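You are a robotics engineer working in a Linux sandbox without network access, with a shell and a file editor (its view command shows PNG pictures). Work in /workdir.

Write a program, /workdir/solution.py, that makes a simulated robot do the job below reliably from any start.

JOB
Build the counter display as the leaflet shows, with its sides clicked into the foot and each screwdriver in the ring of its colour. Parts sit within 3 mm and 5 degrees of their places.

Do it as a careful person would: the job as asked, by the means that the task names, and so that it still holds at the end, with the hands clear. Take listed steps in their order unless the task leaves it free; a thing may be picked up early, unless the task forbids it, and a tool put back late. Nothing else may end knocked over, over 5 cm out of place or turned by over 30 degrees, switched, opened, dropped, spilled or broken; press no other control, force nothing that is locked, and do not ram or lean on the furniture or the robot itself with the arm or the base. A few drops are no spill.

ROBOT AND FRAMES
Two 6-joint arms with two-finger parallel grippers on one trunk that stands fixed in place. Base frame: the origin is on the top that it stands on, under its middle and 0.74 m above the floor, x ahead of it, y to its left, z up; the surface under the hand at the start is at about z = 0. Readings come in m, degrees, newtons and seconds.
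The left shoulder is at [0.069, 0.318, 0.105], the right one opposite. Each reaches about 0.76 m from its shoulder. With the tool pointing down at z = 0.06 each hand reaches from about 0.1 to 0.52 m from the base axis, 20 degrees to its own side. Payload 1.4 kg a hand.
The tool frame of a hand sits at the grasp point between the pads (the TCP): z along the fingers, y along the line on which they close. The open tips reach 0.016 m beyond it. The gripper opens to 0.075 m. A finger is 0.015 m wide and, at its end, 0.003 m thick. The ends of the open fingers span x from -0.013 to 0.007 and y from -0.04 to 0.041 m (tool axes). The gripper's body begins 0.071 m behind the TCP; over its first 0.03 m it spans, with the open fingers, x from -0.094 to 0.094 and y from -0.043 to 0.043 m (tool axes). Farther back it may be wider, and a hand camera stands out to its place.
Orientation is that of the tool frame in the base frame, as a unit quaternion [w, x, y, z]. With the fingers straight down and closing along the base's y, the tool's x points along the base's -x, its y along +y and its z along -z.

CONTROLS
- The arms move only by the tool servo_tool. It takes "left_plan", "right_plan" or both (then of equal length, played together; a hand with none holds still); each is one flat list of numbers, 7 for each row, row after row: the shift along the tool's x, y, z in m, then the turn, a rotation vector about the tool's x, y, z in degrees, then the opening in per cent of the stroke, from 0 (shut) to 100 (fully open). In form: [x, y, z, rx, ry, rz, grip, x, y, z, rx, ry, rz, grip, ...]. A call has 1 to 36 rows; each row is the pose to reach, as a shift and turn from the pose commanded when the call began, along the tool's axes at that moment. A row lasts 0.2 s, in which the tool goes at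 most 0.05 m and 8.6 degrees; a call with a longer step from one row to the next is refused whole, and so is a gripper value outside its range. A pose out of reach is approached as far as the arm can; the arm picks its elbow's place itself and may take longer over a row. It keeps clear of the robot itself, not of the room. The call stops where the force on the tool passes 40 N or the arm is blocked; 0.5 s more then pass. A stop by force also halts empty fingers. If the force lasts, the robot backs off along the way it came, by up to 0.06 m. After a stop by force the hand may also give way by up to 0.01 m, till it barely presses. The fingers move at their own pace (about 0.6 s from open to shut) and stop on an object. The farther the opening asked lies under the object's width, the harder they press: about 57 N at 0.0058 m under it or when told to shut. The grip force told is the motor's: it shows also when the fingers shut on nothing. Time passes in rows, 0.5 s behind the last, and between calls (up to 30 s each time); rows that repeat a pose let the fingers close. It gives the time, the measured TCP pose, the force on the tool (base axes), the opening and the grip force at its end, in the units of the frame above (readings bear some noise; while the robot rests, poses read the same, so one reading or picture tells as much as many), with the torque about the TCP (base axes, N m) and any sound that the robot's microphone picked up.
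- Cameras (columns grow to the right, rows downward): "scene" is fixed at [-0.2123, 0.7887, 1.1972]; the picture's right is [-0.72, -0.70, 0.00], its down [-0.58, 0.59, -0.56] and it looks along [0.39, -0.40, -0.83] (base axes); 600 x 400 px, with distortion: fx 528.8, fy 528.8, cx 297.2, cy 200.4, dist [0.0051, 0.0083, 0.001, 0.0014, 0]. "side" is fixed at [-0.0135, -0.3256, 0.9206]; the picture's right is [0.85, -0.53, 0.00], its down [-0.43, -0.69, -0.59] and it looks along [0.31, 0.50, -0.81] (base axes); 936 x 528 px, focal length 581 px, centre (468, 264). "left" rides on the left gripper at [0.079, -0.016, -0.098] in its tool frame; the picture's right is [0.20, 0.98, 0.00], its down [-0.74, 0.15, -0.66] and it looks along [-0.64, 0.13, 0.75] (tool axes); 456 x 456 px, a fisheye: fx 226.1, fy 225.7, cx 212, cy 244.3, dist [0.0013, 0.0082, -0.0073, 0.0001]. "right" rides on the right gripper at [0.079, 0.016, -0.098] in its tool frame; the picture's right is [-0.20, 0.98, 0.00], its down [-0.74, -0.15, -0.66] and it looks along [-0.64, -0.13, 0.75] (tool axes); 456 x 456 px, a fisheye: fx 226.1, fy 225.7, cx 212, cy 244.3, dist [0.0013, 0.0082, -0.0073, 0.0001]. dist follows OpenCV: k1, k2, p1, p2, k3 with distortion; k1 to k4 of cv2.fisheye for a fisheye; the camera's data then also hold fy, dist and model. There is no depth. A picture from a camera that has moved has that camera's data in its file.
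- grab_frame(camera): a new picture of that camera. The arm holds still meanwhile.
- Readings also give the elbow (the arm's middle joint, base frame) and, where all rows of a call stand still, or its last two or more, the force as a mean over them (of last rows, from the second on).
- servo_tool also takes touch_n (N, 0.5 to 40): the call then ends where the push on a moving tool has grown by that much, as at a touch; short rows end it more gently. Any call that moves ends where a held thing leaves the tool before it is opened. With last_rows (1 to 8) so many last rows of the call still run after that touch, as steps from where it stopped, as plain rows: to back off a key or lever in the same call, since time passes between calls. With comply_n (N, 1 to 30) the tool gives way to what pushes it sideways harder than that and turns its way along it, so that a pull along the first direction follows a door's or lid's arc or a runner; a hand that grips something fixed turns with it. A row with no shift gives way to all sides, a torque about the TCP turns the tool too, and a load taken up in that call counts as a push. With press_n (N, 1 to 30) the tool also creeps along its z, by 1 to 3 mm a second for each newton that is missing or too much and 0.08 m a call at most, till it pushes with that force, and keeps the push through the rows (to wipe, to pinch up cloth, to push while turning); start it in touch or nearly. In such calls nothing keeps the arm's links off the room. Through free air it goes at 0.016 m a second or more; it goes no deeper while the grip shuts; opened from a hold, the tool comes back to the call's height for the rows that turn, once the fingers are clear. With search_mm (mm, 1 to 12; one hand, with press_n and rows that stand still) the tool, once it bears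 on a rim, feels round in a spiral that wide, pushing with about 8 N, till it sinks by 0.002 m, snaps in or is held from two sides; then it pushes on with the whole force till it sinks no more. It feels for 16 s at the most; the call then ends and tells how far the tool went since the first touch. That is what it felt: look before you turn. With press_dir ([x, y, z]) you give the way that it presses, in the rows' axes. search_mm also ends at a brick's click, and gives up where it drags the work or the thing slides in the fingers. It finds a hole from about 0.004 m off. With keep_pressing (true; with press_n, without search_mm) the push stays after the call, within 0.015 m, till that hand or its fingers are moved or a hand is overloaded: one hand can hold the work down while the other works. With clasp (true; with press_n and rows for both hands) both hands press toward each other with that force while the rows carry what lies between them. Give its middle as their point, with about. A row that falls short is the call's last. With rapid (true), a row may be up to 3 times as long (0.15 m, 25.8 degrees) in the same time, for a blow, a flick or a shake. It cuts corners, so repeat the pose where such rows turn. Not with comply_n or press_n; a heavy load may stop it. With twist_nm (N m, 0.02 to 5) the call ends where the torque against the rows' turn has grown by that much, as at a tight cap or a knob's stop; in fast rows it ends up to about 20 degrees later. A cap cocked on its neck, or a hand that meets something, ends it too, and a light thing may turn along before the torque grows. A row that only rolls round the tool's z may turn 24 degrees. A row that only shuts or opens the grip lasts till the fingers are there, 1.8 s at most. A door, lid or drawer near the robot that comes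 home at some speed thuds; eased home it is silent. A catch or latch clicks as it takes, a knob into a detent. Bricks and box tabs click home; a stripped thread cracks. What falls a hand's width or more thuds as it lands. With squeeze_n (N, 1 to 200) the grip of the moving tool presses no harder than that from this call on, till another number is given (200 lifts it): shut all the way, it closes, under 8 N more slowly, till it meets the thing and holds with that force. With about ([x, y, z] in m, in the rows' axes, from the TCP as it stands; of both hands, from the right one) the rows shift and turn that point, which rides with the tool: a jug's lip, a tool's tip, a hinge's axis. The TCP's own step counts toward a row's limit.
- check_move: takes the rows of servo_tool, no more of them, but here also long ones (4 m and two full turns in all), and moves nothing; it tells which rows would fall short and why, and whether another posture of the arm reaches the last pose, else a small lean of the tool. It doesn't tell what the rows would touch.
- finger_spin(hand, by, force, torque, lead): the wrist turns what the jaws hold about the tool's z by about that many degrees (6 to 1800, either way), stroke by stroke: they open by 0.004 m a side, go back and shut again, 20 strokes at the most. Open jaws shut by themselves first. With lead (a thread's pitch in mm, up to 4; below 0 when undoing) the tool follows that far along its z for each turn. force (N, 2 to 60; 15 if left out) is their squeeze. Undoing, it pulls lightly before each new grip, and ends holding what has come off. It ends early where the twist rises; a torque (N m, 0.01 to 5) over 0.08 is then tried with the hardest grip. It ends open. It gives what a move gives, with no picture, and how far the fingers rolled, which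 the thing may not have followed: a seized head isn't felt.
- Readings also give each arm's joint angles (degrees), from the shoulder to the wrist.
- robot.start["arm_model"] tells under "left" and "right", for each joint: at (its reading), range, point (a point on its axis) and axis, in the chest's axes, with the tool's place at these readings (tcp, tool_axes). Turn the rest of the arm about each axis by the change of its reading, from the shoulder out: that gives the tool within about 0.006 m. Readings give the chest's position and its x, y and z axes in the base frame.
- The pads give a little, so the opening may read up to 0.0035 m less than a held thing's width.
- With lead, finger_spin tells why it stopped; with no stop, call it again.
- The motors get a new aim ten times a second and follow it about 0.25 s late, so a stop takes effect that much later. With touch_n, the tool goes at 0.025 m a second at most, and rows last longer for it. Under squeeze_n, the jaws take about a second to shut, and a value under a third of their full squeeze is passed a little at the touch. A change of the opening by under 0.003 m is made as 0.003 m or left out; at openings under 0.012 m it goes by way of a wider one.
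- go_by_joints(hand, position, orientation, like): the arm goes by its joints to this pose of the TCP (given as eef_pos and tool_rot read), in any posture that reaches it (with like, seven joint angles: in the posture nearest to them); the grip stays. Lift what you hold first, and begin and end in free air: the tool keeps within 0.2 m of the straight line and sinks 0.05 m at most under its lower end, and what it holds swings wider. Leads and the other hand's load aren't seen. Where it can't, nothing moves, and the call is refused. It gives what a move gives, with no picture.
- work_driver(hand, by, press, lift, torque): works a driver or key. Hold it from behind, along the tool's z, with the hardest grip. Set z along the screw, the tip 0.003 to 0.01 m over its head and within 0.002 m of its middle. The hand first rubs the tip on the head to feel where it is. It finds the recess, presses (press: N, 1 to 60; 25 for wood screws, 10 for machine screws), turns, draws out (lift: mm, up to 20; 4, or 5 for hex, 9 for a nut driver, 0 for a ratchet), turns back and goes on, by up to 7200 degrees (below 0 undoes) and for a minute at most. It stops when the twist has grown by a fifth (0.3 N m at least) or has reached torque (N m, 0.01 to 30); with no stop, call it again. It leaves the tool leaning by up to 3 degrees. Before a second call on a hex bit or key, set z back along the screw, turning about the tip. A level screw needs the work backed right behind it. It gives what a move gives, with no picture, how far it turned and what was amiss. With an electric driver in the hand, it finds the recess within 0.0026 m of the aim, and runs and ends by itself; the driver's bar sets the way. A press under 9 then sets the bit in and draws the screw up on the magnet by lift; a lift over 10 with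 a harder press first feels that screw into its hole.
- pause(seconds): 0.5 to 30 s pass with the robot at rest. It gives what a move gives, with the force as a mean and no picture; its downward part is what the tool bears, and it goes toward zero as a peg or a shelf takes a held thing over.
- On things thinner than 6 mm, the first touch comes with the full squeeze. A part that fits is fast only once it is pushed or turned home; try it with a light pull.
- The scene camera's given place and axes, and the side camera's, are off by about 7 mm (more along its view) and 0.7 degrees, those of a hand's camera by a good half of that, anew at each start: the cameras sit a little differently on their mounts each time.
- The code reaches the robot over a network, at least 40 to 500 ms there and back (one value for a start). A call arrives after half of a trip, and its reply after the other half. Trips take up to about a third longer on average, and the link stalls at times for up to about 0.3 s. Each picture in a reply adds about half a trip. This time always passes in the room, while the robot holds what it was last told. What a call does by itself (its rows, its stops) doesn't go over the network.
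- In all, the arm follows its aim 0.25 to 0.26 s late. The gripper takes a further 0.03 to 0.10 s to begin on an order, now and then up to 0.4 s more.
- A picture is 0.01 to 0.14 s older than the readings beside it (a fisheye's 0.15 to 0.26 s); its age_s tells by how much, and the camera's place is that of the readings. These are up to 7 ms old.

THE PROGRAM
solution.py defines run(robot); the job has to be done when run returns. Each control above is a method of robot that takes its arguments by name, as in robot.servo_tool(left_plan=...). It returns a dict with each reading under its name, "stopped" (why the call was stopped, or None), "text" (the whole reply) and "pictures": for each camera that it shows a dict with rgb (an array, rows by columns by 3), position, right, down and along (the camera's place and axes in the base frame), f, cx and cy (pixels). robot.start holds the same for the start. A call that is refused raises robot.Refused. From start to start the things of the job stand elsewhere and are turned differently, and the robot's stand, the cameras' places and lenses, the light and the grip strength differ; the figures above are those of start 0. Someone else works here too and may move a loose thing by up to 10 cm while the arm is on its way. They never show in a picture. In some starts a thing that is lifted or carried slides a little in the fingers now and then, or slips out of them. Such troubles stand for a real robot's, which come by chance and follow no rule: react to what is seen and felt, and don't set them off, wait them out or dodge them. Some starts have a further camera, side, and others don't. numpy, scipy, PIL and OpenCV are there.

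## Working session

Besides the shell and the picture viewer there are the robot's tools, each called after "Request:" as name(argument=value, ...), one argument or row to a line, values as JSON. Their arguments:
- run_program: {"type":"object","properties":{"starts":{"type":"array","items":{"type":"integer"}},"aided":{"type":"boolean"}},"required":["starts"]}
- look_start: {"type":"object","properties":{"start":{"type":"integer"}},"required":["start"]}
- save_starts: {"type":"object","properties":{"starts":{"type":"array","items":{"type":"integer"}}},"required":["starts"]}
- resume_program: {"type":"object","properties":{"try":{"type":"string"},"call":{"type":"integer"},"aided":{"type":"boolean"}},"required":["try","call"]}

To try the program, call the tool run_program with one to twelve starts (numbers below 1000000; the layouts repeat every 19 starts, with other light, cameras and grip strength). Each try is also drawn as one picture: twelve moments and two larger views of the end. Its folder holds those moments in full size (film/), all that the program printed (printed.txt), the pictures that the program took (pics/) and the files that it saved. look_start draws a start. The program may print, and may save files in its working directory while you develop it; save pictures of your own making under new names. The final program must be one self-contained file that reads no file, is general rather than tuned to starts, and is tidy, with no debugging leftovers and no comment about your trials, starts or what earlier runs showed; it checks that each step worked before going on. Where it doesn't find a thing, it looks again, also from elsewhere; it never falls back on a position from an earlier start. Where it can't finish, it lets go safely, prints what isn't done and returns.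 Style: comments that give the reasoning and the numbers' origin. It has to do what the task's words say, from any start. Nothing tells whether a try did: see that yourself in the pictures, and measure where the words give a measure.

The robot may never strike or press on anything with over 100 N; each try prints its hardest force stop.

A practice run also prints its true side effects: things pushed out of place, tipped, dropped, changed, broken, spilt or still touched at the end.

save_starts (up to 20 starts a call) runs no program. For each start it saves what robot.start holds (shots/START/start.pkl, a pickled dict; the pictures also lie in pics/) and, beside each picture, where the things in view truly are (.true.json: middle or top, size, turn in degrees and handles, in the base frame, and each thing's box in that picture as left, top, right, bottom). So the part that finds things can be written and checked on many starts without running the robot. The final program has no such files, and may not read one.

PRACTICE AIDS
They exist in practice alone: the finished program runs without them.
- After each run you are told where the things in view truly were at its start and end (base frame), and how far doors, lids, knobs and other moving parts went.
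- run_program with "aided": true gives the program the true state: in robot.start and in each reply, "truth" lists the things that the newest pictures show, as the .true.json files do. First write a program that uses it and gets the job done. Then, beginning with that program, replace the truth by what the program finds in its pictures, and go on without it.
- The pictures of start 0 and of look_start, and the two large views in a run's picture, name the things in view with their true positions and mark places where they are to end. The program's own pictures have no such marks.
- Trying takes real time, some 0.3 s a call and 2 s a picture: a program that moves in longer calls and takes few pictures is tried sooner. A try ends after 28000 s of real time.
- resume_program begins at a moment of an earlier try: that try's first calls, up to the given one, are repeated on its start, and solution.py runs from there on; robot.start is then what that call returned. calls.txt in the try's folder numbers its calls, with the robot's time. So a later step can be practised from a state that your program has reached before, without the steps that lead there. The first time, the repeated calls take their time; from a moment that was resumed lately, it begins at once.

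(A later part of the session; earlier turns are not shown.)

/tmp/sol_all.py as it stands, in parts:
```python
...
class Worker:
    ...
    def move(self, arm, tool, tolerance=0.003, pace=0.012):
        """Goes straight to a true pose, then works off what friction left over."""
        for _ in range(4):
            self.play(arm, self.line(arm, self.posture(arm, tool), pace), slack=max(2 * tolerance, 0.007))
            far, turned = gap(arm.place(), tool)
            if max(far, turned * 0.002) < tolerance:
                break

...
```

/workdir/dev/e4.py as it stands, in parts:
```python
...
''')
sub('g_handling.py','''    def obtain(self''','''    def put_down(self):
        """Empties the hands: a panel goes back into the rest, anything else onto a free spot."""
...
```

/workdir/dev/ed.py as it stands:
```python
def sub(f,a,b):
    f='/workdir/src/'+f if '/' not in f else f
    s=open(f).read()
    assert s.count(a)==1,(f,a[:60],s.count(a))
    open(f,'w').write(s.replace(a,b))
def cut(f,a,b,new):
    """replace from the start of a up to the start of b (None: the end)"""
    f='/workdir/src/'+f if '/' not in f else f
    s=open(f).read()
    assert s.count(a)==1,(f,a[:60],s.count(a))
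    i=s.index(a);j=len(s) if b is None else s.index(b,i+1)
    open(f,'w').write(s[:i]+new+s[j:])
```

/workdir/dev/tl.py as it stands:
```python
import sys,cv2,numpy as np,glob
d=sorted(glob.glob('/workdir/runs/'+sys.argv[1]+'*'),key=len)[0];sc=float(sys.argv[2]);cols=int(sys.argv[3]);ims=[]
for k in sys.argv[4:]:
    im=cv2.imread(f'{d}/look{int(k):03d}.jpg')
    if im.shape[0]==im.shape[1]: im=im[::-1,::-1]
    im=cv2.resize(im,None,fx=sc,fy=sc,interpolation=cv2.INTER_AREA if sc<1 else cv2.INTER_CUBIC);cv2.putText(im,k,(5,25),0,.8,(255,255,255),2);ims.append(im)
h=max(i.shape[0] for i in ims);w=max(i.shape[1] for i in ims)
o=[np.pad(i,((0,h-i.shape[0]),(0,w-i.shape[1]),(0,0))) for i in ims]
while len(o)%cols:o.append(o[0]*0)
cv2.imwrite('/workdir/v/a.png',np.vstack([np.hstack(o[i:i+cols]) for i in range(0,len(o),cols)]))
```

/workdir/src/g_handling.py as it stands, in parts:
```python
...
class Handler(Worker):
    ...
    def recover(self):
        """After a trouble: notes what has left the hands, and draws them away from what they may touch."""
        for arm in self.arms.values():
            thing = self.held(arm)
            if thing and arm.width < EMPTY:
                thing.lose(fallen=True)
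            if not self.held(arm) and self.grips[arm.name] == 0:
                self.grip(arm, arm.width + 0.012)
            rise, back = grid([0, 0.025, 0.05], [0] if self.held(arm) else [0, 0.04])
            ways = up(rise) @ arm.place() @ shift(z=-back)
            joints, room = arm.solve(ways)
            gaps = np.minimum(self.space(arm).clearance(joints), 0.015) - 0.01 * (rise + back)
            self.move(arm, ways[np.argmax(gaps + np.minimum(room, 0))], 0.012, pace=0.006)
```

```bash
cd /workdir; grep -v "^  look\|bear\|     in hand\|checkpoint\|seen" runs/029_start23/log.txt | cut -c1-130 | sed -n '28,200p'; grep -A45 "INSTALL green" runs/029_start23/log.txt | cut -c1-200
```

```text
   right [ 0.21  0.23 -0.52 -2.6  -0.26  0.55  0.    0.13  0.07  0.22  0.75  0.63] [-12.01  -3.33   0.71  -0.15  -0.54  -0.  ]
 OUTLOOK 0.89
INSTALL first side t 88.1 call 32
 PICK first side left at [ 3.  0. 88.] z [ 0.5   0.   -0.87] x [-0.87  0.   -0.5 ]
   clamp w 0.0086 [-0.5  0.  -0.3  0.   0.1  0. ]
   call 61 None snap F [-0.3, 0.2, 14.8] w 0.0086
     confirm [-0.   0.9  0.4] rot [-0.4  0.  -0.3]
 DONE first side [0. 0. 0.] rot [ 0. -0.  0.]
INSTALL second side t 164.4 call 65
 PICK second side left at [ 3.  0. 88.] z [ 0.5   0.   -0.87] x [-0.87  0.   -0.5 ]
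   clamp w 0.0086 [ 0.1  0.  -0.6  0.   0.3  0. ]
   call 101 None snap F [-0.3, -0.7, 14.9] w 0.0086
     confirm [-0.6  1.3  0.1] rot [ 0.3  0.  -0.2]
 DONE second side [ 0.  0. -0.] rot [ 0. -0. -0.]
INSTALL three-hole rail t 249.1 call 105
 PICK three-hole rail left at [ 0. 75. 20.] z [-0.    0.5  -0.87] x [-0.    0.87  0.5 ]
   clamp w 0.0398 [-0.8  0.  -0.  -0.  -0.1 -0. ]
     found green 1.55 [165. 578.  12.]
     confirm [ 0.  -0.1  1.   0.  -0.1  1.2] rot [ 0.  -0.2  0. ]
 DONE three-hole rail [ 0.  0. -0.  0. -0. -0.] rot [-0.  0.  0.]
INSTALL two-hole rail t 334.7 call 143
 PICK two-hole rail left at [ 0.  0. 23.] z [-0.   -0.09 -1.  ] x [-0.   -1.    0.09]
   clamp w 0.0394 [ 0.1  0.  -0.5 -0.   0.2  0. ]
     confirm [-0.1  0.   0.1 -0.2  0.  -0.1] rot [-0.1 -0.4  0. ]
 DONE two-hole rail [-0.  0.  0. -0.  0.  0.] rot [-0. -0. -0.]
INSTALL sign t 406.4 call 175
 PICK sign left at [ 0. 10. 78.] z [ 0.   -0.17 -0.98] x [-0.    0.98 -0.17]
     found rest 1.26 [251. 103.  -0.]
   clamp w 0.0043 [ 0.2  0.   0.4 -0.  -0.   0. ]
 MEET [-19. -25. 100.  26.  38.  67.] at [  0. -90.  58.] z [0.   0.98 0.17] x [ 0.    0.17 -0.98]
   clamp w 0.0043 [-0.   0.  -0.5 -0.   0.  -0. ]
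new: the sign jams
INSTALL sign t 535.4 call 233
     confirm [ 0.4 -0.8 -0.6  0.4 -0.8 -0.6] rot [-0.  -0.3 -0. ]
 DONE sign [ 0.  -0.8 -0.   0.  -0.8 -0. ] rot [-0.  0.  0.]
INSTALL yellow driver t 590.0 call 268
 PICK yellow driver left at [ 7.  0. 59.] z [-0.89  0.   -0.45] x [-0.45  0.    0.89]
     found yellow 1.68 [373. 561.  13.]
   clamp w 0.0277 [-0.   0.  -0.9  0.  -0.   0. ]
     refit yellow driver 0.56
     confirm [ 2.1 -0.1 -2.3] rot [1.1 0.4 5.2]
 DONE yellow driver [ 2.1 -0.1 -2.3] rot [1.1 0.4 5.2]
INSTALL blue driver t 689.9 call 310
 PICK blue driver left at [12. -3. 59.] z [-0.92  0.21 -0.34] x [-0.33  0.08  0.94]
     found blue 1.67 [461. 703.  12.]
   clamp w 0.0269 [ 0.2  0.   0.1 -0.   0.   0. ]
     confirm [ 2.1  0.9 -1.3] rot [-1.2 -0.  -5.5]
 DONE blue driver [ 2.1  0.9 -1.3] rot [-1.2 -0.  -5.5]
INSTALL red driver t 791.9 call 353
 PICK red driver left at [ 7.  0. 58.] z [-0.94  0.   -0.34] x [-0.34  0.    0.94]
     found red 1.75 [372. 629.  13.]
   clamp w 0.0277 [ 0.3  0.  -0.1  0.  -0.1  0. ]
     confirm [ 1.4  0.6 -1.3] rot [-0.8  0.3  1.8]
 DONE red driver [ 1.4  0.6 -1.3] rot [-0.8  0.3  1.8]
INSTALL orange driver t 885.9 call 393
 PICK orange driver left at [ 6.  0. 30.] z [-0.98  0.    0.17] x [-0.17 -0.   -0.98]
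     found orange 1.46 [209. 693.  12.]
   clamp w 0.0277 [ 0.4  0.  -0.2 -0.   0.1  0. ]
 LAY orange driver [0.33 0.6  0.01]
     found orange 0.97 [332. 601.  13.]
 PICK orange driver left at [ 7.  0. 35.] z [-0.84  0.   -0.54] x [ 0.54 -0.   -0.84]
     found orange 1.32 [331. 601.  13.]
     found orange 1.38 [331. 601.  13.]
   clamp w 0.0277 [-0.1  0.   0.2  0.  -0.1  0. ]
     refit orange driver 0.61
     refit orange driver 0.66
     refit orange driver 0.6
     confirm [-1.7 -1.4 -0.9] rot [3.5 0.2 3.6]
 DONE orange driver [-1.7 -1.4 -0.9] rot [3.5 0.2 3.6]
INSTALL green driver t 1015.9 call 453
 PICK green driver left at [ 6.  0. 32.] z [-0.98  0.   -0.17] x [ 0.17 -0.   -0.98]
   clamp w 0.0277 [ 0.4  0.  -0.4  0.  -0.1 -0. ]
   call 470 stopped in row 9 (left hand): the held thing left the tool; the commanded pose is now the measured one None F [-1.0, 0
new: the left arm was stopped: stopped in row 9 (left hand): the held thing left the tool; the commanded pose is now the measured 
INSTALL green driver t 1063.7 call 473
 SEARCH green driver
     found green 1.53 [248. 509.  12.]
new: no hand can take the green driver where it is
new: out of the left arm's reach
new: out of the left arm's reach
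new: out of the left arm's reach
new: out of the left arm's reach
new: out of the left arm's reach
new: out of the left arm's reach
Not done: green driver
INSTALL green driver t 1015.9 call 453
 PICK green driver left at [ 6.  0. 32.] z [-0.98  0.   -0.17] x [ 0.17 -0.   -0.98]
  look 151 left c459 t1040 [-0.7  0.4  0.  -0.  -0.  -0. ] green:0.79/73
  look 152 left c461 t1042 [-0.1  0.2 -0.   0.   0.  -0. ] green:0.84/73
  look 153 left c463 t1045 [ 0.6 -0.2  1.1  0.  -0.  -0. ] green:0.69/76
   clamp w 0.0277 [ 0.4  0.  -0.4  0.  -0.1 -0. ]
  look 154 left c469 t1053 [-0. -0.  0. -0. -0. -0.] green:0.81/64
     in hand w 0.0277 [ 1.4  0.1 -1.2 -0.1  1.5 -0.2]
   call 470 stopped in row 9 (left hand): the held thing left the tool; the commanded pose is now the measured one None F [-1.0, 0.3, -0.1] w 0.0
new: the left arm was stopped: stopped in row 9 (left hand): the held thing left the tool; the commanded pose is now the measured one
INSTALL green driver t 1063.7 call 473
 SEARCH green driver
  look 155 left c475 t1067 [ 0.2 -0.8 -0.8 -0.1  0.  -0.3] foot:0.77/60 sign:0.95/46 first:0.86/82 three:0.87/105 two:0.94/122 blue:0.87/57 red:0.85/56 orange:0.67/15
     found green 1.53 [248. 509.  12.]
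new: no hand can take the green driver where it is
new: out of the left arm's reach
new: out of the left arm's reach
new: out of the left arm's reach
new: out of the left arm's reach
new: out of the left arm's reach
new: out of the left arm's reach
Not done: green driver
```

```bash
cd /workdir; python3 dev/tl.py 029_start23 0.7 3 153 154 155; grep -n -B3 -A3 "sign jams" runs/029_start23/log.txt | cut -c1-170; tail -8 runs/029_start23/calls.txt | cut -c1-250
```

```text
207-     seen [ 0.3 -0.7 30.5  0.9 -0.7 30.7] rot [ 0.1 -0.2 -0.2]
208-     bear (np.float64(0.0),) [ 0.4 -1.6 24.9  0.8 -1.6 26. ] rot [ 0.3 -0.5 -0.1] F [-0.7 -0.6  0.1]
209-     bear () [ 1.4 -1.5 40.3  2.6 -1.5 39.8] rot [-0.1  0.1 -0.3] F [-0.4 -0.6 -0.7]
210:new: the sign jams
211-INSTALL sign t 535.4 call 233
212-checkpoint sign_above call 237 time 549.7
213-  look 77 right c238 t550 [-1.8  0.3  0.1 -0.1 -0.   0. ] leaflet:1.00/17 sign:0.78/93 first:0.65/36 second:0.90/31
469 1053.1 s grab_frame
470 1059.8 s servo_tool
471 1061.1 s servo_tool
472 1062.4 s servo_tool
473 1063.7 s servo_tool
474 1067.0 s servo_tool
475 1067.1 s grab_frame
476 1071.4 s servo_tool
```

View /workdir/v/a.png

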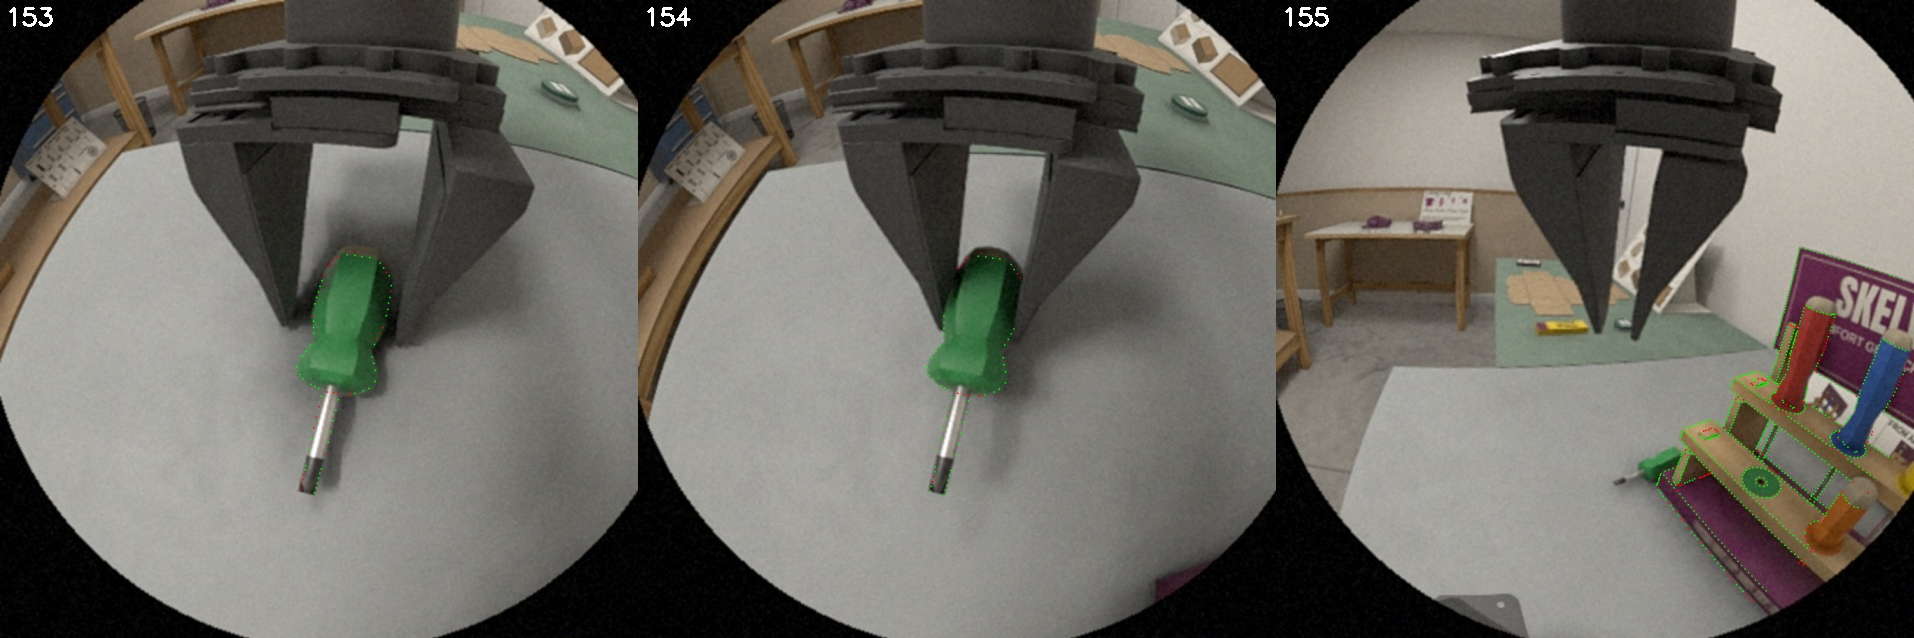

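View /workdir/runs/029_start23/film.png

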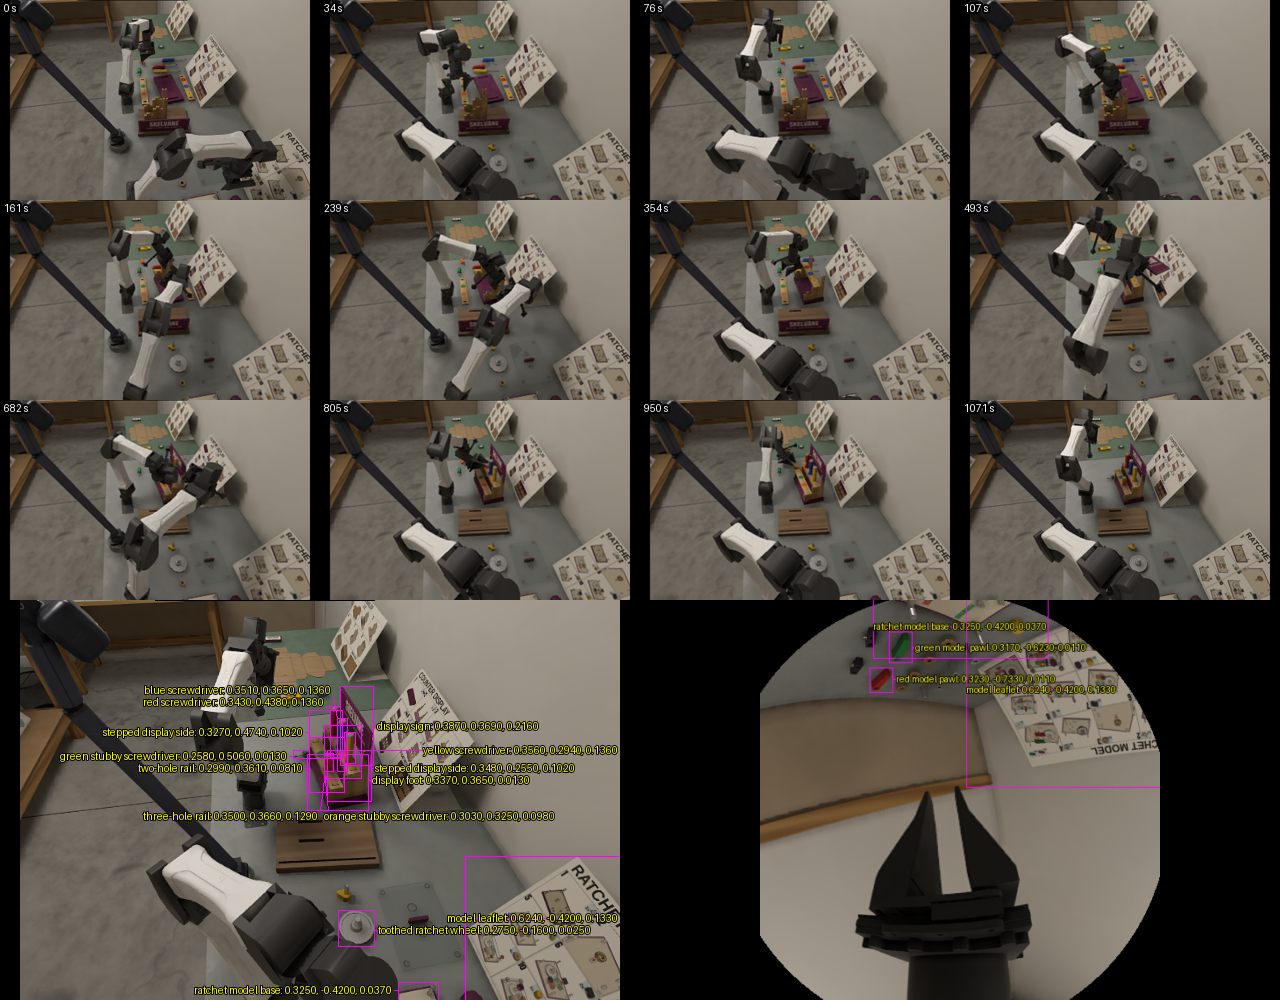

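```bash
cd /workdir/dev; python3 - <<'E' && cd .. && dev/build.sh dev/x0.py && echo built
from ed import *
sub('g_handling.py','''            self.move(arm, ways[np.argmax(gaps + np.minimum(room, 0))], 0.012, pace=0.006)''','''            best = np.argmax(np.where(room > 0, gaps, -1))
            if best:
                self.move(arm, ways[best], 0.012, pace=0.006)''')
E
```

```text
built
```

Request:
run_program(
  starts=[21,24,27,37,11,31,13,15],
)

```text
start 21: the program ran to its end; ended at 1281 s after 568 calls; force stops 0; side effects: none; picture: runs/030_start21/film.png
truly, at the start (base frame, m): display foot middle [0.279, 0.293, 0.013], turned 5.0 degrees; display sign middle [0.341, 0.0, 0.06], turned 4.0 degrees; green stubby screwdriver middle [0.232, 0.556, 0.013], turned -17.0 degrees; orange stubby screwdriver middle [0.23, 0.689, 0.013], turned -7.0 degrees; two-hole rail middle [0.133, 0.521, 0.007], turned 80.0 degrees; red screwdriver middle [0.395, 0.625, 0.013], turned 86.0 degrees; blue screwdriver middle [0.368, 0.684, 0.013], turned 91.0 degrees; yellow screwdriver middle [0.38, 0.56, 0.013], turned 91.0 degrees; three-hole rail middle [0.463, 0.376, 0.007], turned -92.0 degrees; stepped display side middle [0.292, 0.138, 0.101], turned -86.0 degrees; stepped display side middle [0.296, 0.068, 0.101], turned -86.0 degrees; clear model cover middle [0.425, -0.17, 0.012], turned -90.0 degrees; wide bronze bush middle [0.27, -0.25, 0.005], turned -90.0 degrees; ratchet model base middle [0.325, -0.42, 0.037], turned -90.0 degrees; toothed ratchet wheel middle [0.275, -0.16, 0.025], turned -90.0 degrees; display leaflet middle [0.609, 0.362, 0.133], turned -89.0 degrees
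truly, at the end (base frame, m): display foot middle [0.324, 0.321, 0.013], turned -91.0 degrees; display sign middle [0.375, 0.32, 0.216], turned -91.0 degrees; green stubby screwdriver middle [0.287, 0.361, 0.098], turned -112.0 degrees; orange stubby screwdriver middle [0.285, 0.284, 0.098], turned -133.0 degrees; two-hole rail middle [0.286, 0.322, 0.081], turned -91.0 degrees; red screwdriver middle [0.337, 0.393, 0.136], turned -120.0 degrees; blue screwdriver middle [0.337, 0.32, 0.136], turned -131.0 degrees; yellow screwdriver middle [0.336, 0.249, 0.136], turned -140.0 degrees; three-hole rail middle [0.336, 0.32, 0.129], turned -91.0 degrees; stepped display side middle [0.327, 0.431, 0.102], turned -92.0 degrees; stepped display side middle [0.322, 0.211, 0.102], turned -91.0 degrees; ratchet model base middle [0.325, -0.42, 0.037], turned -90.0 degrees; green model pawl middle [0.317, -0.623, 0.011], turned -82.0 degrees; wide bronze bush middle [0.27, -0.25, 0.005], turned -90.0 degrees; red model pawl middle [0.323, -0.733, 0.011], turned -98.0 degrees; toothed ratchet wheel middle [0.275, -0.16, 0.025], turned -90.0 degrees
truly, parts that move: brown mailer right inner wall turns from 90 (shut) to 0 (open) degrees: -0 at the start, -0 to -0 on the way, -0 at the end
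[174] The display is built.

start 24: the program ran to its end; ended at 935 s after 432 calls; force stops 0; side effects: none; picture: runs/030_start24/film.png
truly, at the start (base frame, m): display foot middle [0.338, 0.181, 0.013], turned -93.0 degrees; display sign middle [0.354, -0.192, 0.06], turned -5.0 degrees; green stubby screwdriver middle [0.208, 0.299, 0.013], turned 0.0 degrees; orange stubby screwdriver middle [0.15, 0.445, 0.013], turned 16.0 degrees; two-hole rail middle [0.098, 0.157, 0.007], turned 171.0 degrees; red screwdriver middle [0.384, 0.421, 0.013], turned 94.0 degrees; blue screwdriver middle [0.464, 0.501, 0.013], turned 97.0 degrees; yellow screwdriver middle [0.394, 0.354, 0.013], turned 90.0 degrees; three-hole rail middle [0.458, 0.153, 0.007], turned -95.0 degrees; stepped display side middle [0.327, -0.048, 0.101], turned -95.0 degrees; stepped display side middle [0.32, -0.118, 0.101], turned -95.0 degrees; clear model cover middle [0.425, -0.37, 0.012], turned -90.0 degrees; yellow selector cam middle [0.265, -0.273, 0.029], turned -20.0 degrees; toothed ratchet wheel middle [0.275, -0.36, 0.025], turned -90.0 degrees; slotted panel rest middle [0.36, -0.122, 0.013], turned -95.0 degrees; wide bronze bush middle [0.27, -0.45, 0.005], turned -90.0 degrees
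truly, at the end (base frame, m): display foot middle [0.338, 0.181, 0.013], turned -93.0 degrees; display sign middle [0.388, 0.178, 0.216], turned 87.0 degrees; green stubby screwdriver middle [0.302, 0.221, 0.098], turned -72.0 degrees; orange stubby screwdriver middle [0.297, 0.146, 0.098], turned -94.0 degrees; two-hole rail middle [0.3, 0.183, 0.081], turned -93.0 degrees; red screwdriver middle [0.355, 0.253, 0.136], turned -132.0 degrees; blue screwdriver middle [0.352, 0.181, 0.136], turned -164.0 degrees; yellow screwdriver middle [0.348, 0.11, 0.136], turned -106.0 degrees; three-hole rail middle [0.351, 0.181, 0.129], turned -93.0 degrees; stepped display side middle [0.343, 0.291, 0.102], turned -93.0 degrees; stepped display side middle [0.333, 0.071, 0.102], turned -93.0 degrees; wide bronze bush middle [0.27, -0.45, 0.005], turned -90.0 degrees; toothed ratchet wheel middle [0.275, -0.36, 0.025], turned -90.0 degrees; ratchet model base middle [0.325, -0.62, 0.037], turned -90.0 degrees; yellow selector cam middle [0.265, -0.273, 0.029], turned -20.0 degrees; yellow bit holder carton middle [0.245, 0.71, 0.008], turned 5.0 degrees
truly, parts that move: brown mailer right inner wall turns from 90 (shut) to 0 (open) degrees: -0 at the start, -0 to -0 on the way, -0 at the end
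[146] The display is built.

start 27: the program ran to its end; ended at 1178 s after 551 calls; force stops 0; side effects: none; picture: runs/030_start27/film.png
truly, at the start (base frame, m): display foot middle [0.324, 0.364, 0.013], turned -83.0 degrees; display sign middle [0.317, 0.031, 0.06], turned 9.0 degrees; green stubby screwdriver middle [0.227, 0.57, 0.013], turned -10.0 degrees; orange stubby screwdriver middle [0.234, 0.697, 0.013], turned 5.0 degrees; two-hole rail middle [0.092, 0.485, 0.007], turned -66.0 degrees; red screwdriver middle [0.387, 0.621, 0.013], turned 98.0 degrees; blue screwdriver middle [0.373, 0.704, 0.013], turned 93.0 degrees; yellow screwdriver middle [0.386, 0.554, 0.013], turned 95.0 degrees; three-hole rail middle [0.46, 0.356, 0.007], turned -84.0 degrees; stepped display side middle [0.256, 0.163, 0.101], turned -81.0 degrees; stepped display side middle [0.266, 0.094, 0.101], turned -81.0 degrees; clear model cover middle [0.425, -0.17, 0.012], turned -90.0 degrees; wide bronze bush middle [0.27, -0.25, 0.005], turned -90.0 degrees; ratchet model base middle [0.325, -0.42, 0.037], turned -90.0 degrees; display leaflet middle [0.611, 0.328, 0.133], turned -92.0 degrees; toothed ratchet wheel middle [0.275, -0.16, 0.025], turned -90.0 degrees
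truly, at the end (base frame, m): display foot middle [0.324, 0.364, 0.013], turned -83.0 degrees; display sign middle [0.374, 0.369, 0.216], turned -83.0 degrees; green stubby screwdriver middle [0.281, 0.396, 0.098], turned -104.0 degrees; orange stubby screwdriver middle [0.291, 0.322, 0.098], turned -123.0 degrees; two-hole rail middle [0.286, 0.359, 0.081], turned -83.0 degrees; red screwdriver middle [0.328, 0.436, 0.136], turned -94.0 degrees; blue screwdriver middle [0.337, 0.365, 0.136], turned -116.0 degrees; yellow screwdriver middle [0.345, 0.293, 0.136], turned -130.0 degrees; three-hole rail middle [0.336, 0.365, 0.129], turned -83.0 degrees; stepped display side middle [0.31, 0.473, 0.102], turned -83.0 degrees; stepped display side middle [0.338, 0.255, 0.102], turned -83.0 degrees; ratchet model base middle [0.325, -0.42, 0.037], turned -90.0 degrees; green model pawl middle [0.317, -0.623, 0.011], turned -82.0 degrees; wide bronze bush middle [0.27, -0.25, 0.005], turned -90.0 degrees; red model pawl middle [0.323, -0.733, 0.011], turned -98.0 degrees; toothed ratchet wheel middle [0.275, -0.16, 0.025], turned -90.0 degrees
truly, parts that move: brown mailer right inner wall turns from 90 (shut) to 0 (open) degrees: -0 at the start, -0 to -0 on the way, -0 at the end; brown mailer right wall top turns from 90 (shut) to 0 (open) degrees: -0 at the start, -0 to -0 on the way, -0 at the end
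[117] new: the left arm was held up
[119] new: the left arm was held up
[171] The display is built.

start 37: the program ran to its end; ended at 1592 s after 742 calls; force stops 0; side effects: none; picture: runs/030_start37/film.png
truly, at the start (base frame, m): display foot middle [0.345, -0.036, 0.013], turned 91.0 degrees; display sign middle [0.356, -0.389, 0.06], turned -1.0 degrees; green stubby screwdriver middle [0.137, 0.144, 0.013], turned -17.0 degrees; orange stubby screwdriver middle [0.154, 0.285, 0.013], turned 22.0 degrees; two-hole rail middle [0.144, -0.062, 0.007], turned 72.0 degrees; red screwdriver middle [0.374, 0.214, 0.013], turned 97.0 degrees; blue screwdriver middle [0.411, 0.297, 0.013], turned 106.0 degrees; yellow screwdriver middle [0.366, 0.147, 0.013], turned 93.0 degrees; three-hole rail middle [0.476, -0.019, 0.007], turned -84.0 degrees; stepped display side middle [0.318, -0.248, 0.101], turned -91.0 degrees; stepped display side middle [0.317, -0.318, 0.101], turned -91.0 degrees; slotted panel rest middle [0.357, -0.319, 0.013], turned -91.0 degrees; yellow selector cam middle [0.265, -0.473, 0.029], turned -20.0 degrees; green grease tin middle [0.395, 0.52, 0.008], turned -90.0 degrees; yellow bit holder carton middle [0.245, 0.51, 0.008], turned 5.0 degrees; clear model cover middle [0.425, -0.57, 0.012], turned -90.0 degrees
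truly, at the end (base frame, m): display foot middle [0.321, -0.052, 0.013], turned -96.0 degrees; display sign middle [0.37, -0.058, 0.216], turned 84.0 degrees; green stubby screwdriver middle [0.286, -0.011, 0.098], turned -153.0 degrees; orange stubby screwdriver middle [0.279, -0.087, 0.098], turned -127.0 degrees; two-hole rail middle [0.282, -0.048, 0.081], turned -96.0 degrees; red screwdriver middle [0.338, 0.018, 0.136], turned -74.0 degrees; blue screwdriver middle [0.333, -0.054, 0.136], turned -166.0 degrees; yellow screwdriver middle [0.324, -0.124, 0.136], turned -107.0 degrees; three-hole rail middle [0.332, -0.053, 0.129], turned -96.0 degrees; stepped display side middle [0.331, 0.058, 0.102], turned -96.0 degrees; stepped display side middle [0.31, -0.161, 0.102], turned -96.0 degrees; yellow selector cam middle [0.265, -0.473, 0.029], turned -20.0 degrees; toothed ratchet wheel middle [0.275, -0.56, 0.025], turned -90.0 degrees; yellow bit holder carton middle [0.245, 0.51, 0.008], turned 5.0 degrees; brown mailer right inner wall middle [0.25, 0.629, 0.002], turned to -0.0 degrees (shut 90.0, open 0.0); brown mailer right wall top middle [0.25, 0.66, 0.002], turned to -0.0 degrees (shut 90.0, open 0.0)
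truly, parts that move: brown mailer right inner wall turns from 90 (shut) to 0 (open) degrees: -0 at the start, -0 to -0 on the way, -0 at the end; brown mailer right wall top turns from 90 (shut) to 0 (open) degrees: -0 at the start, -0 to -0 on the way, -0 at the end; brown mailer right front ear turns from 90 (shut) to 0 (open) degrees: -0 at the start, -0 to -0 on the way, -0 at the end; brown mailer right outer wall turns from 90 (shut) to 0 (open) degrees: -0 at the start, -0 to -0 on the way, -0 at the end
[157] new: out of the left arm's reach
[171] new: out of the left arm's reach
[236] The display is built.

start 11: the program ran to its end; ended at 1072 s after 493 calls; force stops 0; side effects: none; picture: runs/030_start11/film.png
truly, at the start (base frame, m): display foot middle [0.319, -0.048, 0.013], turned -72.0 degrees; display sign middle [0.362, -0.385, 0.06], turned -2.0 degrees; green stubby screwdriver middle [0.156, 0.169, 0.013], turned -15.0 degrees; orange stubby screwdriver middle [0.251, 0.27, 0.013], turned -29.0 degrees; two-hole rail middle [0.153, -0.036, 0.007], turned 102.0 degrees; red screwdriver middle [0.404, 0.225, 0.013], turned 94.0 degrees; blue screwdriver middle [0.459, 0.312, 0.013], turned 81.0 degrees; yellow screwdriver middle [0.37, 0.164, 0.013], turned 90.0 degrees; three-hole rail middle [0.47, -0.008, 0.007], turned -89.0 degrees; stepped display side middle [0.327, -0.236, 0.101], turned -92.0 degrees; stepped display side middle [0.323, -0.314, 0.101], turned -92.0 degrees; slotted panel rest middle [0.364, -0.316, 0.013], turned -92.0 degrees; yellow selector cam middle [0.265, -0.473, 0.029], turned -20.0 degrees; green grease tin middle [0.395, 0.52, 0.008], turned -90.0 degrees; yellow bit holder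 carton middle [0.245, 0.51, 0.008], turned 5.0 degrees; clear model cover middle [0.425, -0.57, 0.012], turned -90.0 degrees
truly, at the end (base frame, m): display foot middle [0.319, -0.048, 0.013], turned -72.0 degrees; display sign middle [0.367, -0.032, 0.216], turned 108.0 degrees; green stubby screwdriver middle [0.271, -0.022, 0.098], turned -163.0 degrees; orange stubby screwdriver middle [0.294, -0.096, 0.098], turned -103.0 degrees; two-hole rail middle [0.282, -0.059, 0.081], turned -72.0 degrees; red screwdriver middle [0.308, 0.024, 0.136], turned -81.0 degrees; blue screwdriver middle [0.329, -0.044, 0.136], turned -80.0 degrees; yellow screwdriver middle [0.351, -0.113, 0.136], turned -103.0 degrees; three-hole rail middle [0.33, -0.044, 0.129], turned -73.0 degrees; stepped display side middle [0.285, 0.057, 0.102], turned -73.0 degrees; stepped display side middle [0.352, -0.153, 0.102], turned -73.0 degrees; yellow selector cam middle [0.265, -0.473, 0.029], turned -20.0 degrees; yellow bit holder carton middle [0.245, 0.51, 0.008], turned 5.0 degrees; toothed ratchet wheel middle [0.275, -0.56, 0.025], turned -90.0 degrees; brown mailer right inner wall middle [0.25, 0.629, 0.002], turned to -0.0 degrees (shut 90.0, open 0.0); brown mailer right wall top middle [0.25, 0.66, 0.002], turned to -0.0 degrees (shut 90.0, open 0.0)
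truly, parts that move: brown mailer right inner wall turns from 90 (shut) to 0 (open) degrees: -0 at the start, -0 to -0 on the way, -0 at the end; brown mailer right wall top turns from 90 (shut) to 0 (open) degrees: -0 at the start, -0 to -0 on the way, -0 at the end; brown mailer right front ear turns from 90 (shut) to 0 (open) degrees: -0 at the start, -0 to -0 on the way, -0 at the end; brown mailer right outer wall turns from 90 (shut) to 0 (open) degrees: -0 at the start, -0 to -0 on the way, -0 at the end
[39] new: the left arm was stopped: stopped in row 5 (left hand): the held thing left the tool; the commanded pose is now the measured one
[158] The display is built.

start 31: the program ran to its end; ended at 1155 s after 487 calls; force stops 0; side effects: none; picture: runs/030_start31/film.png
truly, at the start (base frame, m): display foot middle [0.336, 0.272, 0.013], turned -82.0 degrees; display sign middle [0.243, -0.081, 0.06], turned 0.0 degrees; green stubby screwdriver middle [0.13, 0.425, 0.013], turned -23.0 degrees; orange stubby screwdriver middle [0.193, 0.544, 0.013], turned 19.0 degrees; two-hole rail middle [0.202, 0.238, 0.007], turned -89.0 degrees; red screwdriver middle [0.376, 0.531, 0.013], turned 89.0 degrees; blue screwdriver middle [0.393, 0.589, 0.013], turned 85.0 degrees; yellow screwdriver middle [0.405, 0.468, 0.013], turned 95.0 degrees; three-hole rail middle [0.471, 0.24, 0.007], turned -89.0 degrees; stepped display side middle [0.203, 0.059, 0.101], turned -90.0 degrees; stepped display side middle [0.203, -0.011, 0.101], turned -90.0 degrees; clear model cover middle [0.425, -0.27, 0.012], turned -90.0 degrees; toothed ratchet wheel middle [0.275, -0.26, 0.025], turned -90.0 degrees; wide bronze bush middle [0.27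, -0.35, 0.005], turned -90.0 degrees; yellow selector cam middle [0.265, -0.173, 0.029], turned -20.0 degrees; display leaflet middle [0.616, 0.215, 0.133], turned -89.0 degrees
truly, at the end (base frame, m): display foot middle [0.336, 0.272, 0.013], turned -82.0 degrees; display sign middle [0.386, 0.279, 0.216], turned -83.0 degrees; green stubby screwdriver middle [0.294, 0.305, 0.098], turned -54.0 degrees; orange stubby screwdriver middle [0.303, 0.23, 0.098], turned -76.0 degrees; two-hole rail middle [0.298, 0.268, 0.081], turned -83.0 degrees; red screwdriver middle [0.338, 0.346, 0.136], turned -111.0 degrees; blue screwdriver middle [0.348, 0.275, 0.136], turned -53.0 degrees; yellow screwdriver middle [0.358, 0.202, 0.136], turned -61.0 degrees; three-hole rail middle [0.348, 0.274, 0.129], turned -82.0 degrees; stepped display side middle [0.321, 0.381, 0.102], turned -83.0 degrees; stepped display side middle [0.35, 0.163, 0.102], turned -83.0 degrees; ratchet model base middle [0.325, -0.52, 0.037], turned -90.0 degrees; wide bronze bush middle [0.27, -0.35, 0.005], turned -90.0 degrees; toothed ratchet wheel middle [0.275, -0.26, 0.025], turned -90.0 degrees; green model pawl middle [0.317, -0.723, 0.011], turned -82.0 degrees; clear model cover middle [0.425, -0.27, 0.012], turned -90.0 degrees
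truly, parts that move: brown mailer right inner wall turns from 90 (shut) to 0 (open) degrees: -0 at the start, -0 to -0 on the way, -0 at the end
[108] new: the left arm was stopped: stopped in row 6 (left hand): the held thing left the tool; the commanded pose is now the measured one
[162] The display is built.

start 13: the program ran to its end; ended at 1110 s after 508 calls; force stops 0; side effects: none; picture: runs/030_start13/film.png
truly, at the start (base frame, m): display foot middle [0.326, 0.246, 0.013], turned -90.0 degrees; display sign middle [0.303, -0.102, 0.06], turned 3.0 degrees; green stubby screwdriver middle [0.181, 0.433, 0.013], turned 3.0 degrees; orange stubby screwdriver middle [0.167, 0.562, 0.013], turned -15.0 degrees; two-hole rail middle [0.176, 0.23, 0.007], turned -78.0 degrees; red screwdriver middle [0.366, 0.51, 0.013], turned 90.0 degrees; blue screwdriver middle [0.461, 0.584, 0.013], turned 104.0 degrees; yellow screwdriver middle [0.372, 0.438, 0.013], turned 94.0 degrees; three-hole rail middle [0.452, 0.267, 0.007], turned 91.0 degrees; stepped display side middle [0.254, 0.035, 0.101], turned -87.0 degrees; stepped display side middle [0.258, -0.035, 0.101], turned -87.0 degrees; clear model cover middle [0.425, -0.27, 0.012], turned -90.0 degrees; toothed ratchet wheel middle [0.275, -0.26, 0.025], turned -90.0 degrees; wide bronze bush middle [0.27, -0.35, 0.005], turned -90.0 degrees; yellow selector cam middle [0.265, -0.173, 0.029], turned -20.0 degrees; yellow bit holder carton middle [0.245, 0.81, 0.008], turned 5.0 degrees
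truly, at the end (base frame, m): display foot middle [0.326, 0.246, 0.013], turned -90.0 degrees; display sign middle [0.377, 0.246, 0.216], turned -90.0 degrees; green stubby screwdriver middle [0.287, 0.285, 0.098], turned -129.0 degrees; orange stubby screwdriver middle [0.289, 0.207, 0.098], turned -81.0 degrees; two-hole rail middle [0.288, 0.246, 0.081], turned -90.0 degrees; red screwdriver middle [0.338, 0.318, 0.136], turned -130.0 degrees; blue screwdriver middle [0.339, 0.245, 0.136], turned -59.0 degrees; yellow screwdriver middle [0.339, 0.174, 0.136], turned -153.0 degrees; three-hole rail middle [0.338, 0.246, 0.129], turned -90.0 degrees; stepped display side middle [0.326, 0.356, 0.102], turned -90.0 degrees; stepped display side middle [0.327, 0.136, 0.102], turned -90.0 degrees; ratchet model base middle [0.325, -0.52, 0.037], turned -90.0 degrees; wide bronze bush middle [0.27, -0.35, 0.005], turned -90.0 degrees; toothed ratchet wheel middle [0.275, -0.26, 0.025], turned -90.0 degrees; green model pawl middle [0.317, -0.723, 0.011], turned -82.0 degrees; clear model cover middle [0.425, -0.27, 0.012], turned -90.0 degrees
truly, parts that move: brown mailer right inner wall turns from 90 (shut) to 0 (open) degrees: -0 at the start, -0 to -0 on the way, -0 at the end; brown mailer right wall top turns from 90 (shut) to 0 (open) degrees: -0 at the start, -0 to -0 on the way, -0 at the end
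[81] new: the left arm was stopped: stopped in row 6 (left hand): the held thing left the tool; the commanded pose is now the measured one
[168] The display is built.

start 15: the program ran to its end; ended at 996 s after 476 calls; force stops 0; side effects: none; picture: runs/030_start15/film.png
truly, at the start (base frame, m): display foot middle [0.331, 0.259, 0.013], turned -95.0 degrees; display sign middle [0.325, -0.119, 0.06], turned -1.0 degrees; green stubby screwdriver middle [0.153, 0.468, 0.013], turned -18.0 degrees; orange stubby screwdriver middle [0.23, 0.577, 0.013], turned -8.0 degrees; two-hole rail middle [0.196, 0.218, 0.007], turned -81.0 degrees; red screwdriver middle [0.384, 0.523, 0.013], turned 94.0 degrees; blue screwdriver middle [0.415, 0.61, 0.013], turned 85.0 degrees; yellow screwdriver middle [0.385, 0.454, 0.013], turned 88.0 degrees; three-hole rail middle [0.458, 0.198, 0.007], turned -89.0 degrees; stepped display side middle [0.287, 0.021, 0.101], turned -91.0 degrees; stepped display side middle [0.286, -0.049, 0.101], turned -91.0 degrees; clear model cover middle [0.425, -0.27, 0.012], turned -90.0 degrees; toothed ratchet wheel middle [0.275, -0.26, 0.025], turned -90.0 degrees; wide bronze bush middle [0.27, -0.35, 0.005], turned -90.0 degrees; yellow selector cam middle [0.265, -0.173, 0.029], turned -20.0 degrees; yellow bit holder carton middle [0.245, 0.81, 0.008], turned 5.0 degrees
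truly, at the end (base frame, m): display foot middle [0.331, 0.259, 0.013], turned -95.0 degrees; display sign middle [0.381, 0.253, 0.216], turned -95.0 degrees; green stubby screwdriver middle [0.298, 0.299, 0.098], turned -125.0 degrees; orange stubby screwdriver middle [0.291, 0.225, 0.098], turned -76.0 degrees; two-hole rail middle [0.294, 0.262, 0.081], turned -95.0 degrees; red screwdriver middle [0.349, 0.328, 0.136], turned -136.0 degrees; blue screwdriver middle [0.344, 0.256, 0.136], turned -144.0 degrees; yellow screwdriver middle [0.337, 0.186, 0.136], turned -62.0 degrees; three-hole rail middle [0.343, 0.257, 0.129], turned -95.0 degrees; stepped display side middle [0.342, 0.368, 0.102], turned -95.0 degrees; stepped display side middle [0.321, 0.149, 0.102], turned -95.0 degrees; ratchet model base middle [0.325, -0.52, 0.037], turned -90.0 degrees; wide bronze bush middle [0.27, -0.35, 0.005], turned -90.0 degrees; toothed ratchet wheel middle [0.275, -0.26, 0.025], turned -90.0 degrees; green model pawl middle [0.317, -0.723, 0.011], turned -82.0 degrees; clear model cover middle [0.425, -0.27, 0.012], turned -90.0 degrees
truly, parts that move: brown mailer right inner wall turns from 90 (shut) to 0 (open) degrees: -0 at the start, -0 to -0 on the way, -0 at the end
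[154] The display is built.
```

```bash
cd /workdir; for r in 11 31 13; do echo == $r; grep -v "^  look\|bear\|checkpoint\|seen" runs/030_start$r/log.txt | grep -B5 -A9 "^new: the left arm was stopped" | cut -c1-140; done; for r in 27 37; do echo == $r; grep -v "^  look\|checkpoint\|seen" runs/030_start$r/log.txt | grep -B6 -A5 "^new:" | cut -c1-140; done; grep -c PRESS runs/030*/log.txt
```

```text
== 11
INSTALL three-hole rail t 245.3 call 106
 PICK three-hole rail left at [ 0. 15. 20.] z [ 0.   -0.5  -0.87] x [-0.    0.87 -0.5 ]
   clamp w 0.0395 [-0.3  0.  -0.9  0.  -0.2 -0. ]
     in hand w 0.0395 [ 0.2 -0.  -1.7 -0.2 -0.2  0.2]
   call 124 stopped in row 5 (left hand): the held thing left the tool; the commanded pose is now the measured one None F [0.7, -0.4, 0.8] w
new: the left arm was stopped: stopped in row 5 (left hand): the held thing left the tool; the commanded pose is now the measured one
INSTALL three-hole rail t 277.3 call 125
 SEARCH three-hole rail
     found three 1.07 [478. -18.  -0.]
     found three 1.67 [476. -19.   0.]
 PICK three-hole rail left at [ 0. 60. 20.] z [ 0.   -0.34 -0.94] x [-0.    0.94 -0.34]
     found three 1.71 [481. -84.   0.]
 PICK three-hole rail left at [ 0. 15. 20.] z [ 0.   -0.64 -0.77] x [-0.    0.77 -0.64]
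   clamp w 0.0395 [-1.1  0.  -2.2  0.  -0.3 -0. ]
     in hand w 0.0395 [-0.7 -0.1 -2.3 -0.1 -0.1 -0.1]
== 31
 PICK red driver left at [ 7.  0. 58.] z [-0.94  0.   -0.34] x [-0.34  0.    0.94]
     found red 1.74 [373. 535.  13.]
     found red 1.66 [373. 535.  13.]
   clamp w 0.0278 [-0.3  0.  -1.7  0.  -0.1  0. ]
   call 339 stopped in row 6 (left hand): the held thing left the tool; the commanded pose is now the measured one None F [-0.4, 0.1, -0.7] 
new: the left arm was stopped: stopped in row 6 (left hand): the held thing left the tool; the commanded pose is now the measured one
INSTALL red driver t 785.0 call 340
 SEARCH red driver
     found red 1.36 [373. 532.  13.]
 PICK red driver left at [ 5.  0. 55.] z [-1.  0. -0.] x [-0.  0.  1.]
   clamp w 0.0278 [-0.1  0.  -1.1  0.  -0.1  0. ]
     in hand w 0.0278 [ 0.2  0.2 -1.5  0.1  0.2 -0. ]
 LAY red driver [0.4  0.57 0.01]
     in hand w 0.0278 [ 0.3  0.2 -1.6  0.1  0.3 -0. ]
 PICK red driver left at [ 7.  0. 59.] z [-0.89  0.   -0.45] x [ 0.45 -0.   -0.89]
== 13
INSTALL yellow driver t 530.2 call 244
 PICK yellow driver left at [ 7.  0. 59.] z [-0.89  0.   -0.45] x [-0.45  0.    0.89]
     found yellow 1.69 [373. 441.  13.]
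   clamp w 0.0278 [-1.   0.  -0.7  0.  -0.3  0. ]
   call 258 stopped in row 6 (left hand): the held thing left the tool; the commanded pose is now the measured one None F [-0.6, -0.4, -2.2]
new: the left arm was stopped: stopped in row 6 (left hand): the held thing left the tool; the commanded pose is now the measured one
INSTALL yellow driver t 565.8 call 260
 SEARCH yellow driver
     found yellow 1.72 [376. 446.  12.]
 PICK yellow driver left at [ 5.  0. 55.] z [-1.  0. -0.] x [-0.  0.  1.]
   clamp w 0.0278 [-0.3  0.  -0.3  0.   0.   0. ]
     in hand w 0.0278 [-0.9  0.2  0.1  0.  -0.3  0.1]
 LAY yellow driver [0.32 0.44 0.01]
     in hand w 0.0278 [-0.9  0.2  0.   0.1 -0.8  0.1]
 PICK yellow driver left at [ 7.  0. 58.] z [-0.94  0.   -0.34] x [ 0.34 -0.   -0.94]
== 27
 PICK red driver left at [ 7.  0. 59.] z [-0.89  0.   -0.45] x [-0.45  0.    0.89]
     found red 1.72 [386. 627.  12.]
     found red 1.55 [390. 627.  12.]
   clamp w 0.028 [-1.2  0.  -1.4  0.  -0.2  0. ]
     in hand w 0.028 [-1.4 -0.3 -1.6  0.2  0.4  0.1]
     in hand w 0.028 [-1.7 -0.4 -1.9 -0.4  0.8  0.4]
new: the left arm was held up
INSTALL red driver t 779.2 call 364
     in hand w 0.028 [-1.7 -0.4 -1.6 -0.8  0.7  0.6]
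new: the left arm was held up
INSTALL red driver t 812.1 call 376
 LAY red driver [0.1  0.53 0.01]
     in hand w 0.028 [-1.4 -0.2 -2.3 -0.7 -0.2  0.5]
     bear () [-115.8  145.2  -22. ] rot [-105.2  -37.3 -104.8] F [-0.3 -1.4  0.9]
 PICK red driver left at [ 7.  0. 58.] z [-0.94  0.   -0.34] x [ 0.34 -0.   -0.94]
== 37
     refit blue driver 0.5
     in hand w 0.0243 [ 1.8 -0.   3.1 -2.5 -0.4  4.2]
     bear (0,) [ 3.5 -0.2 98.6] rot [0.4 1.2 0.1] F [ 0.  -0.8  0.8]
     bear () [  2.6   2.  107.6] rot [0.  1.  0.1] F [ 0.1  2.2 -2. ]
     refit blue driver 0.46
     in hand w 0.0243 [ 1.9  0.1  2.6 -3.8  0.1  5.7]
new: out of the left arm's reach
INSTALL blue driver t 1117.3 call 517
     refit blue driver 0.53
     in hand w 0.0239 [ 1.2 -1.1  2.4 -4.9  1.3  5.7]
     refit blue driver 0.47
     in hand w 0.0239 [ 1.3 -1.7  2.6 -6.   1.4  5.8]
--
     in hand w 0.0239 [ 1.3 -2.3  3.2 -8.3  1.2  7.4]
     bear (0,) [ 2.1 -0.7 98.5] rot [ 0.2  0.7 -0. ] F [ 0.1 -2.6  1.6]
     refit blue driver 0.62
     in hand w 0.0239 [  1.5  -2.6   3.1 -11.4   0.7   6.1]
     bear (4,) [ 0.6 -7.6 97.1] rot [ 2.3  0.9 -0.3] F [-0.9 -1.1  5.8]
     in hand w 0.0239 [  1.6  -2.9   3.1 -12.6   0.7   6.7]
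new: out of the left arm's reach
INSTALL blue driver t 1171.5 call 546
 LAY blue driver [0.21 0.09 0.01]
     in hand w 0.0239 [  1.2  -2.6   4.6 -13.8  -0.    6.7]
     bear () [-115.2   30.8  -23.9] rot [ 83.2 -59.3  83. ] F [1.4 0.5 1.4]
 PICK blue driver left at [ 7.  0. 75.] z [-0.89  0.   -0.45] x [ 0.45 -0.   -0.89]
runs/030_start11/log.txt:0
runs/030_start13/log.txt:0
runs/030_start15/log.txt:0
runs/030_start21/log.txt:0
runs/030_start24/log.txt:0
runs/030_start27/log.txt:0
runs/030_start31/log.txt:0
runs/030_start37/log.txt:0
```

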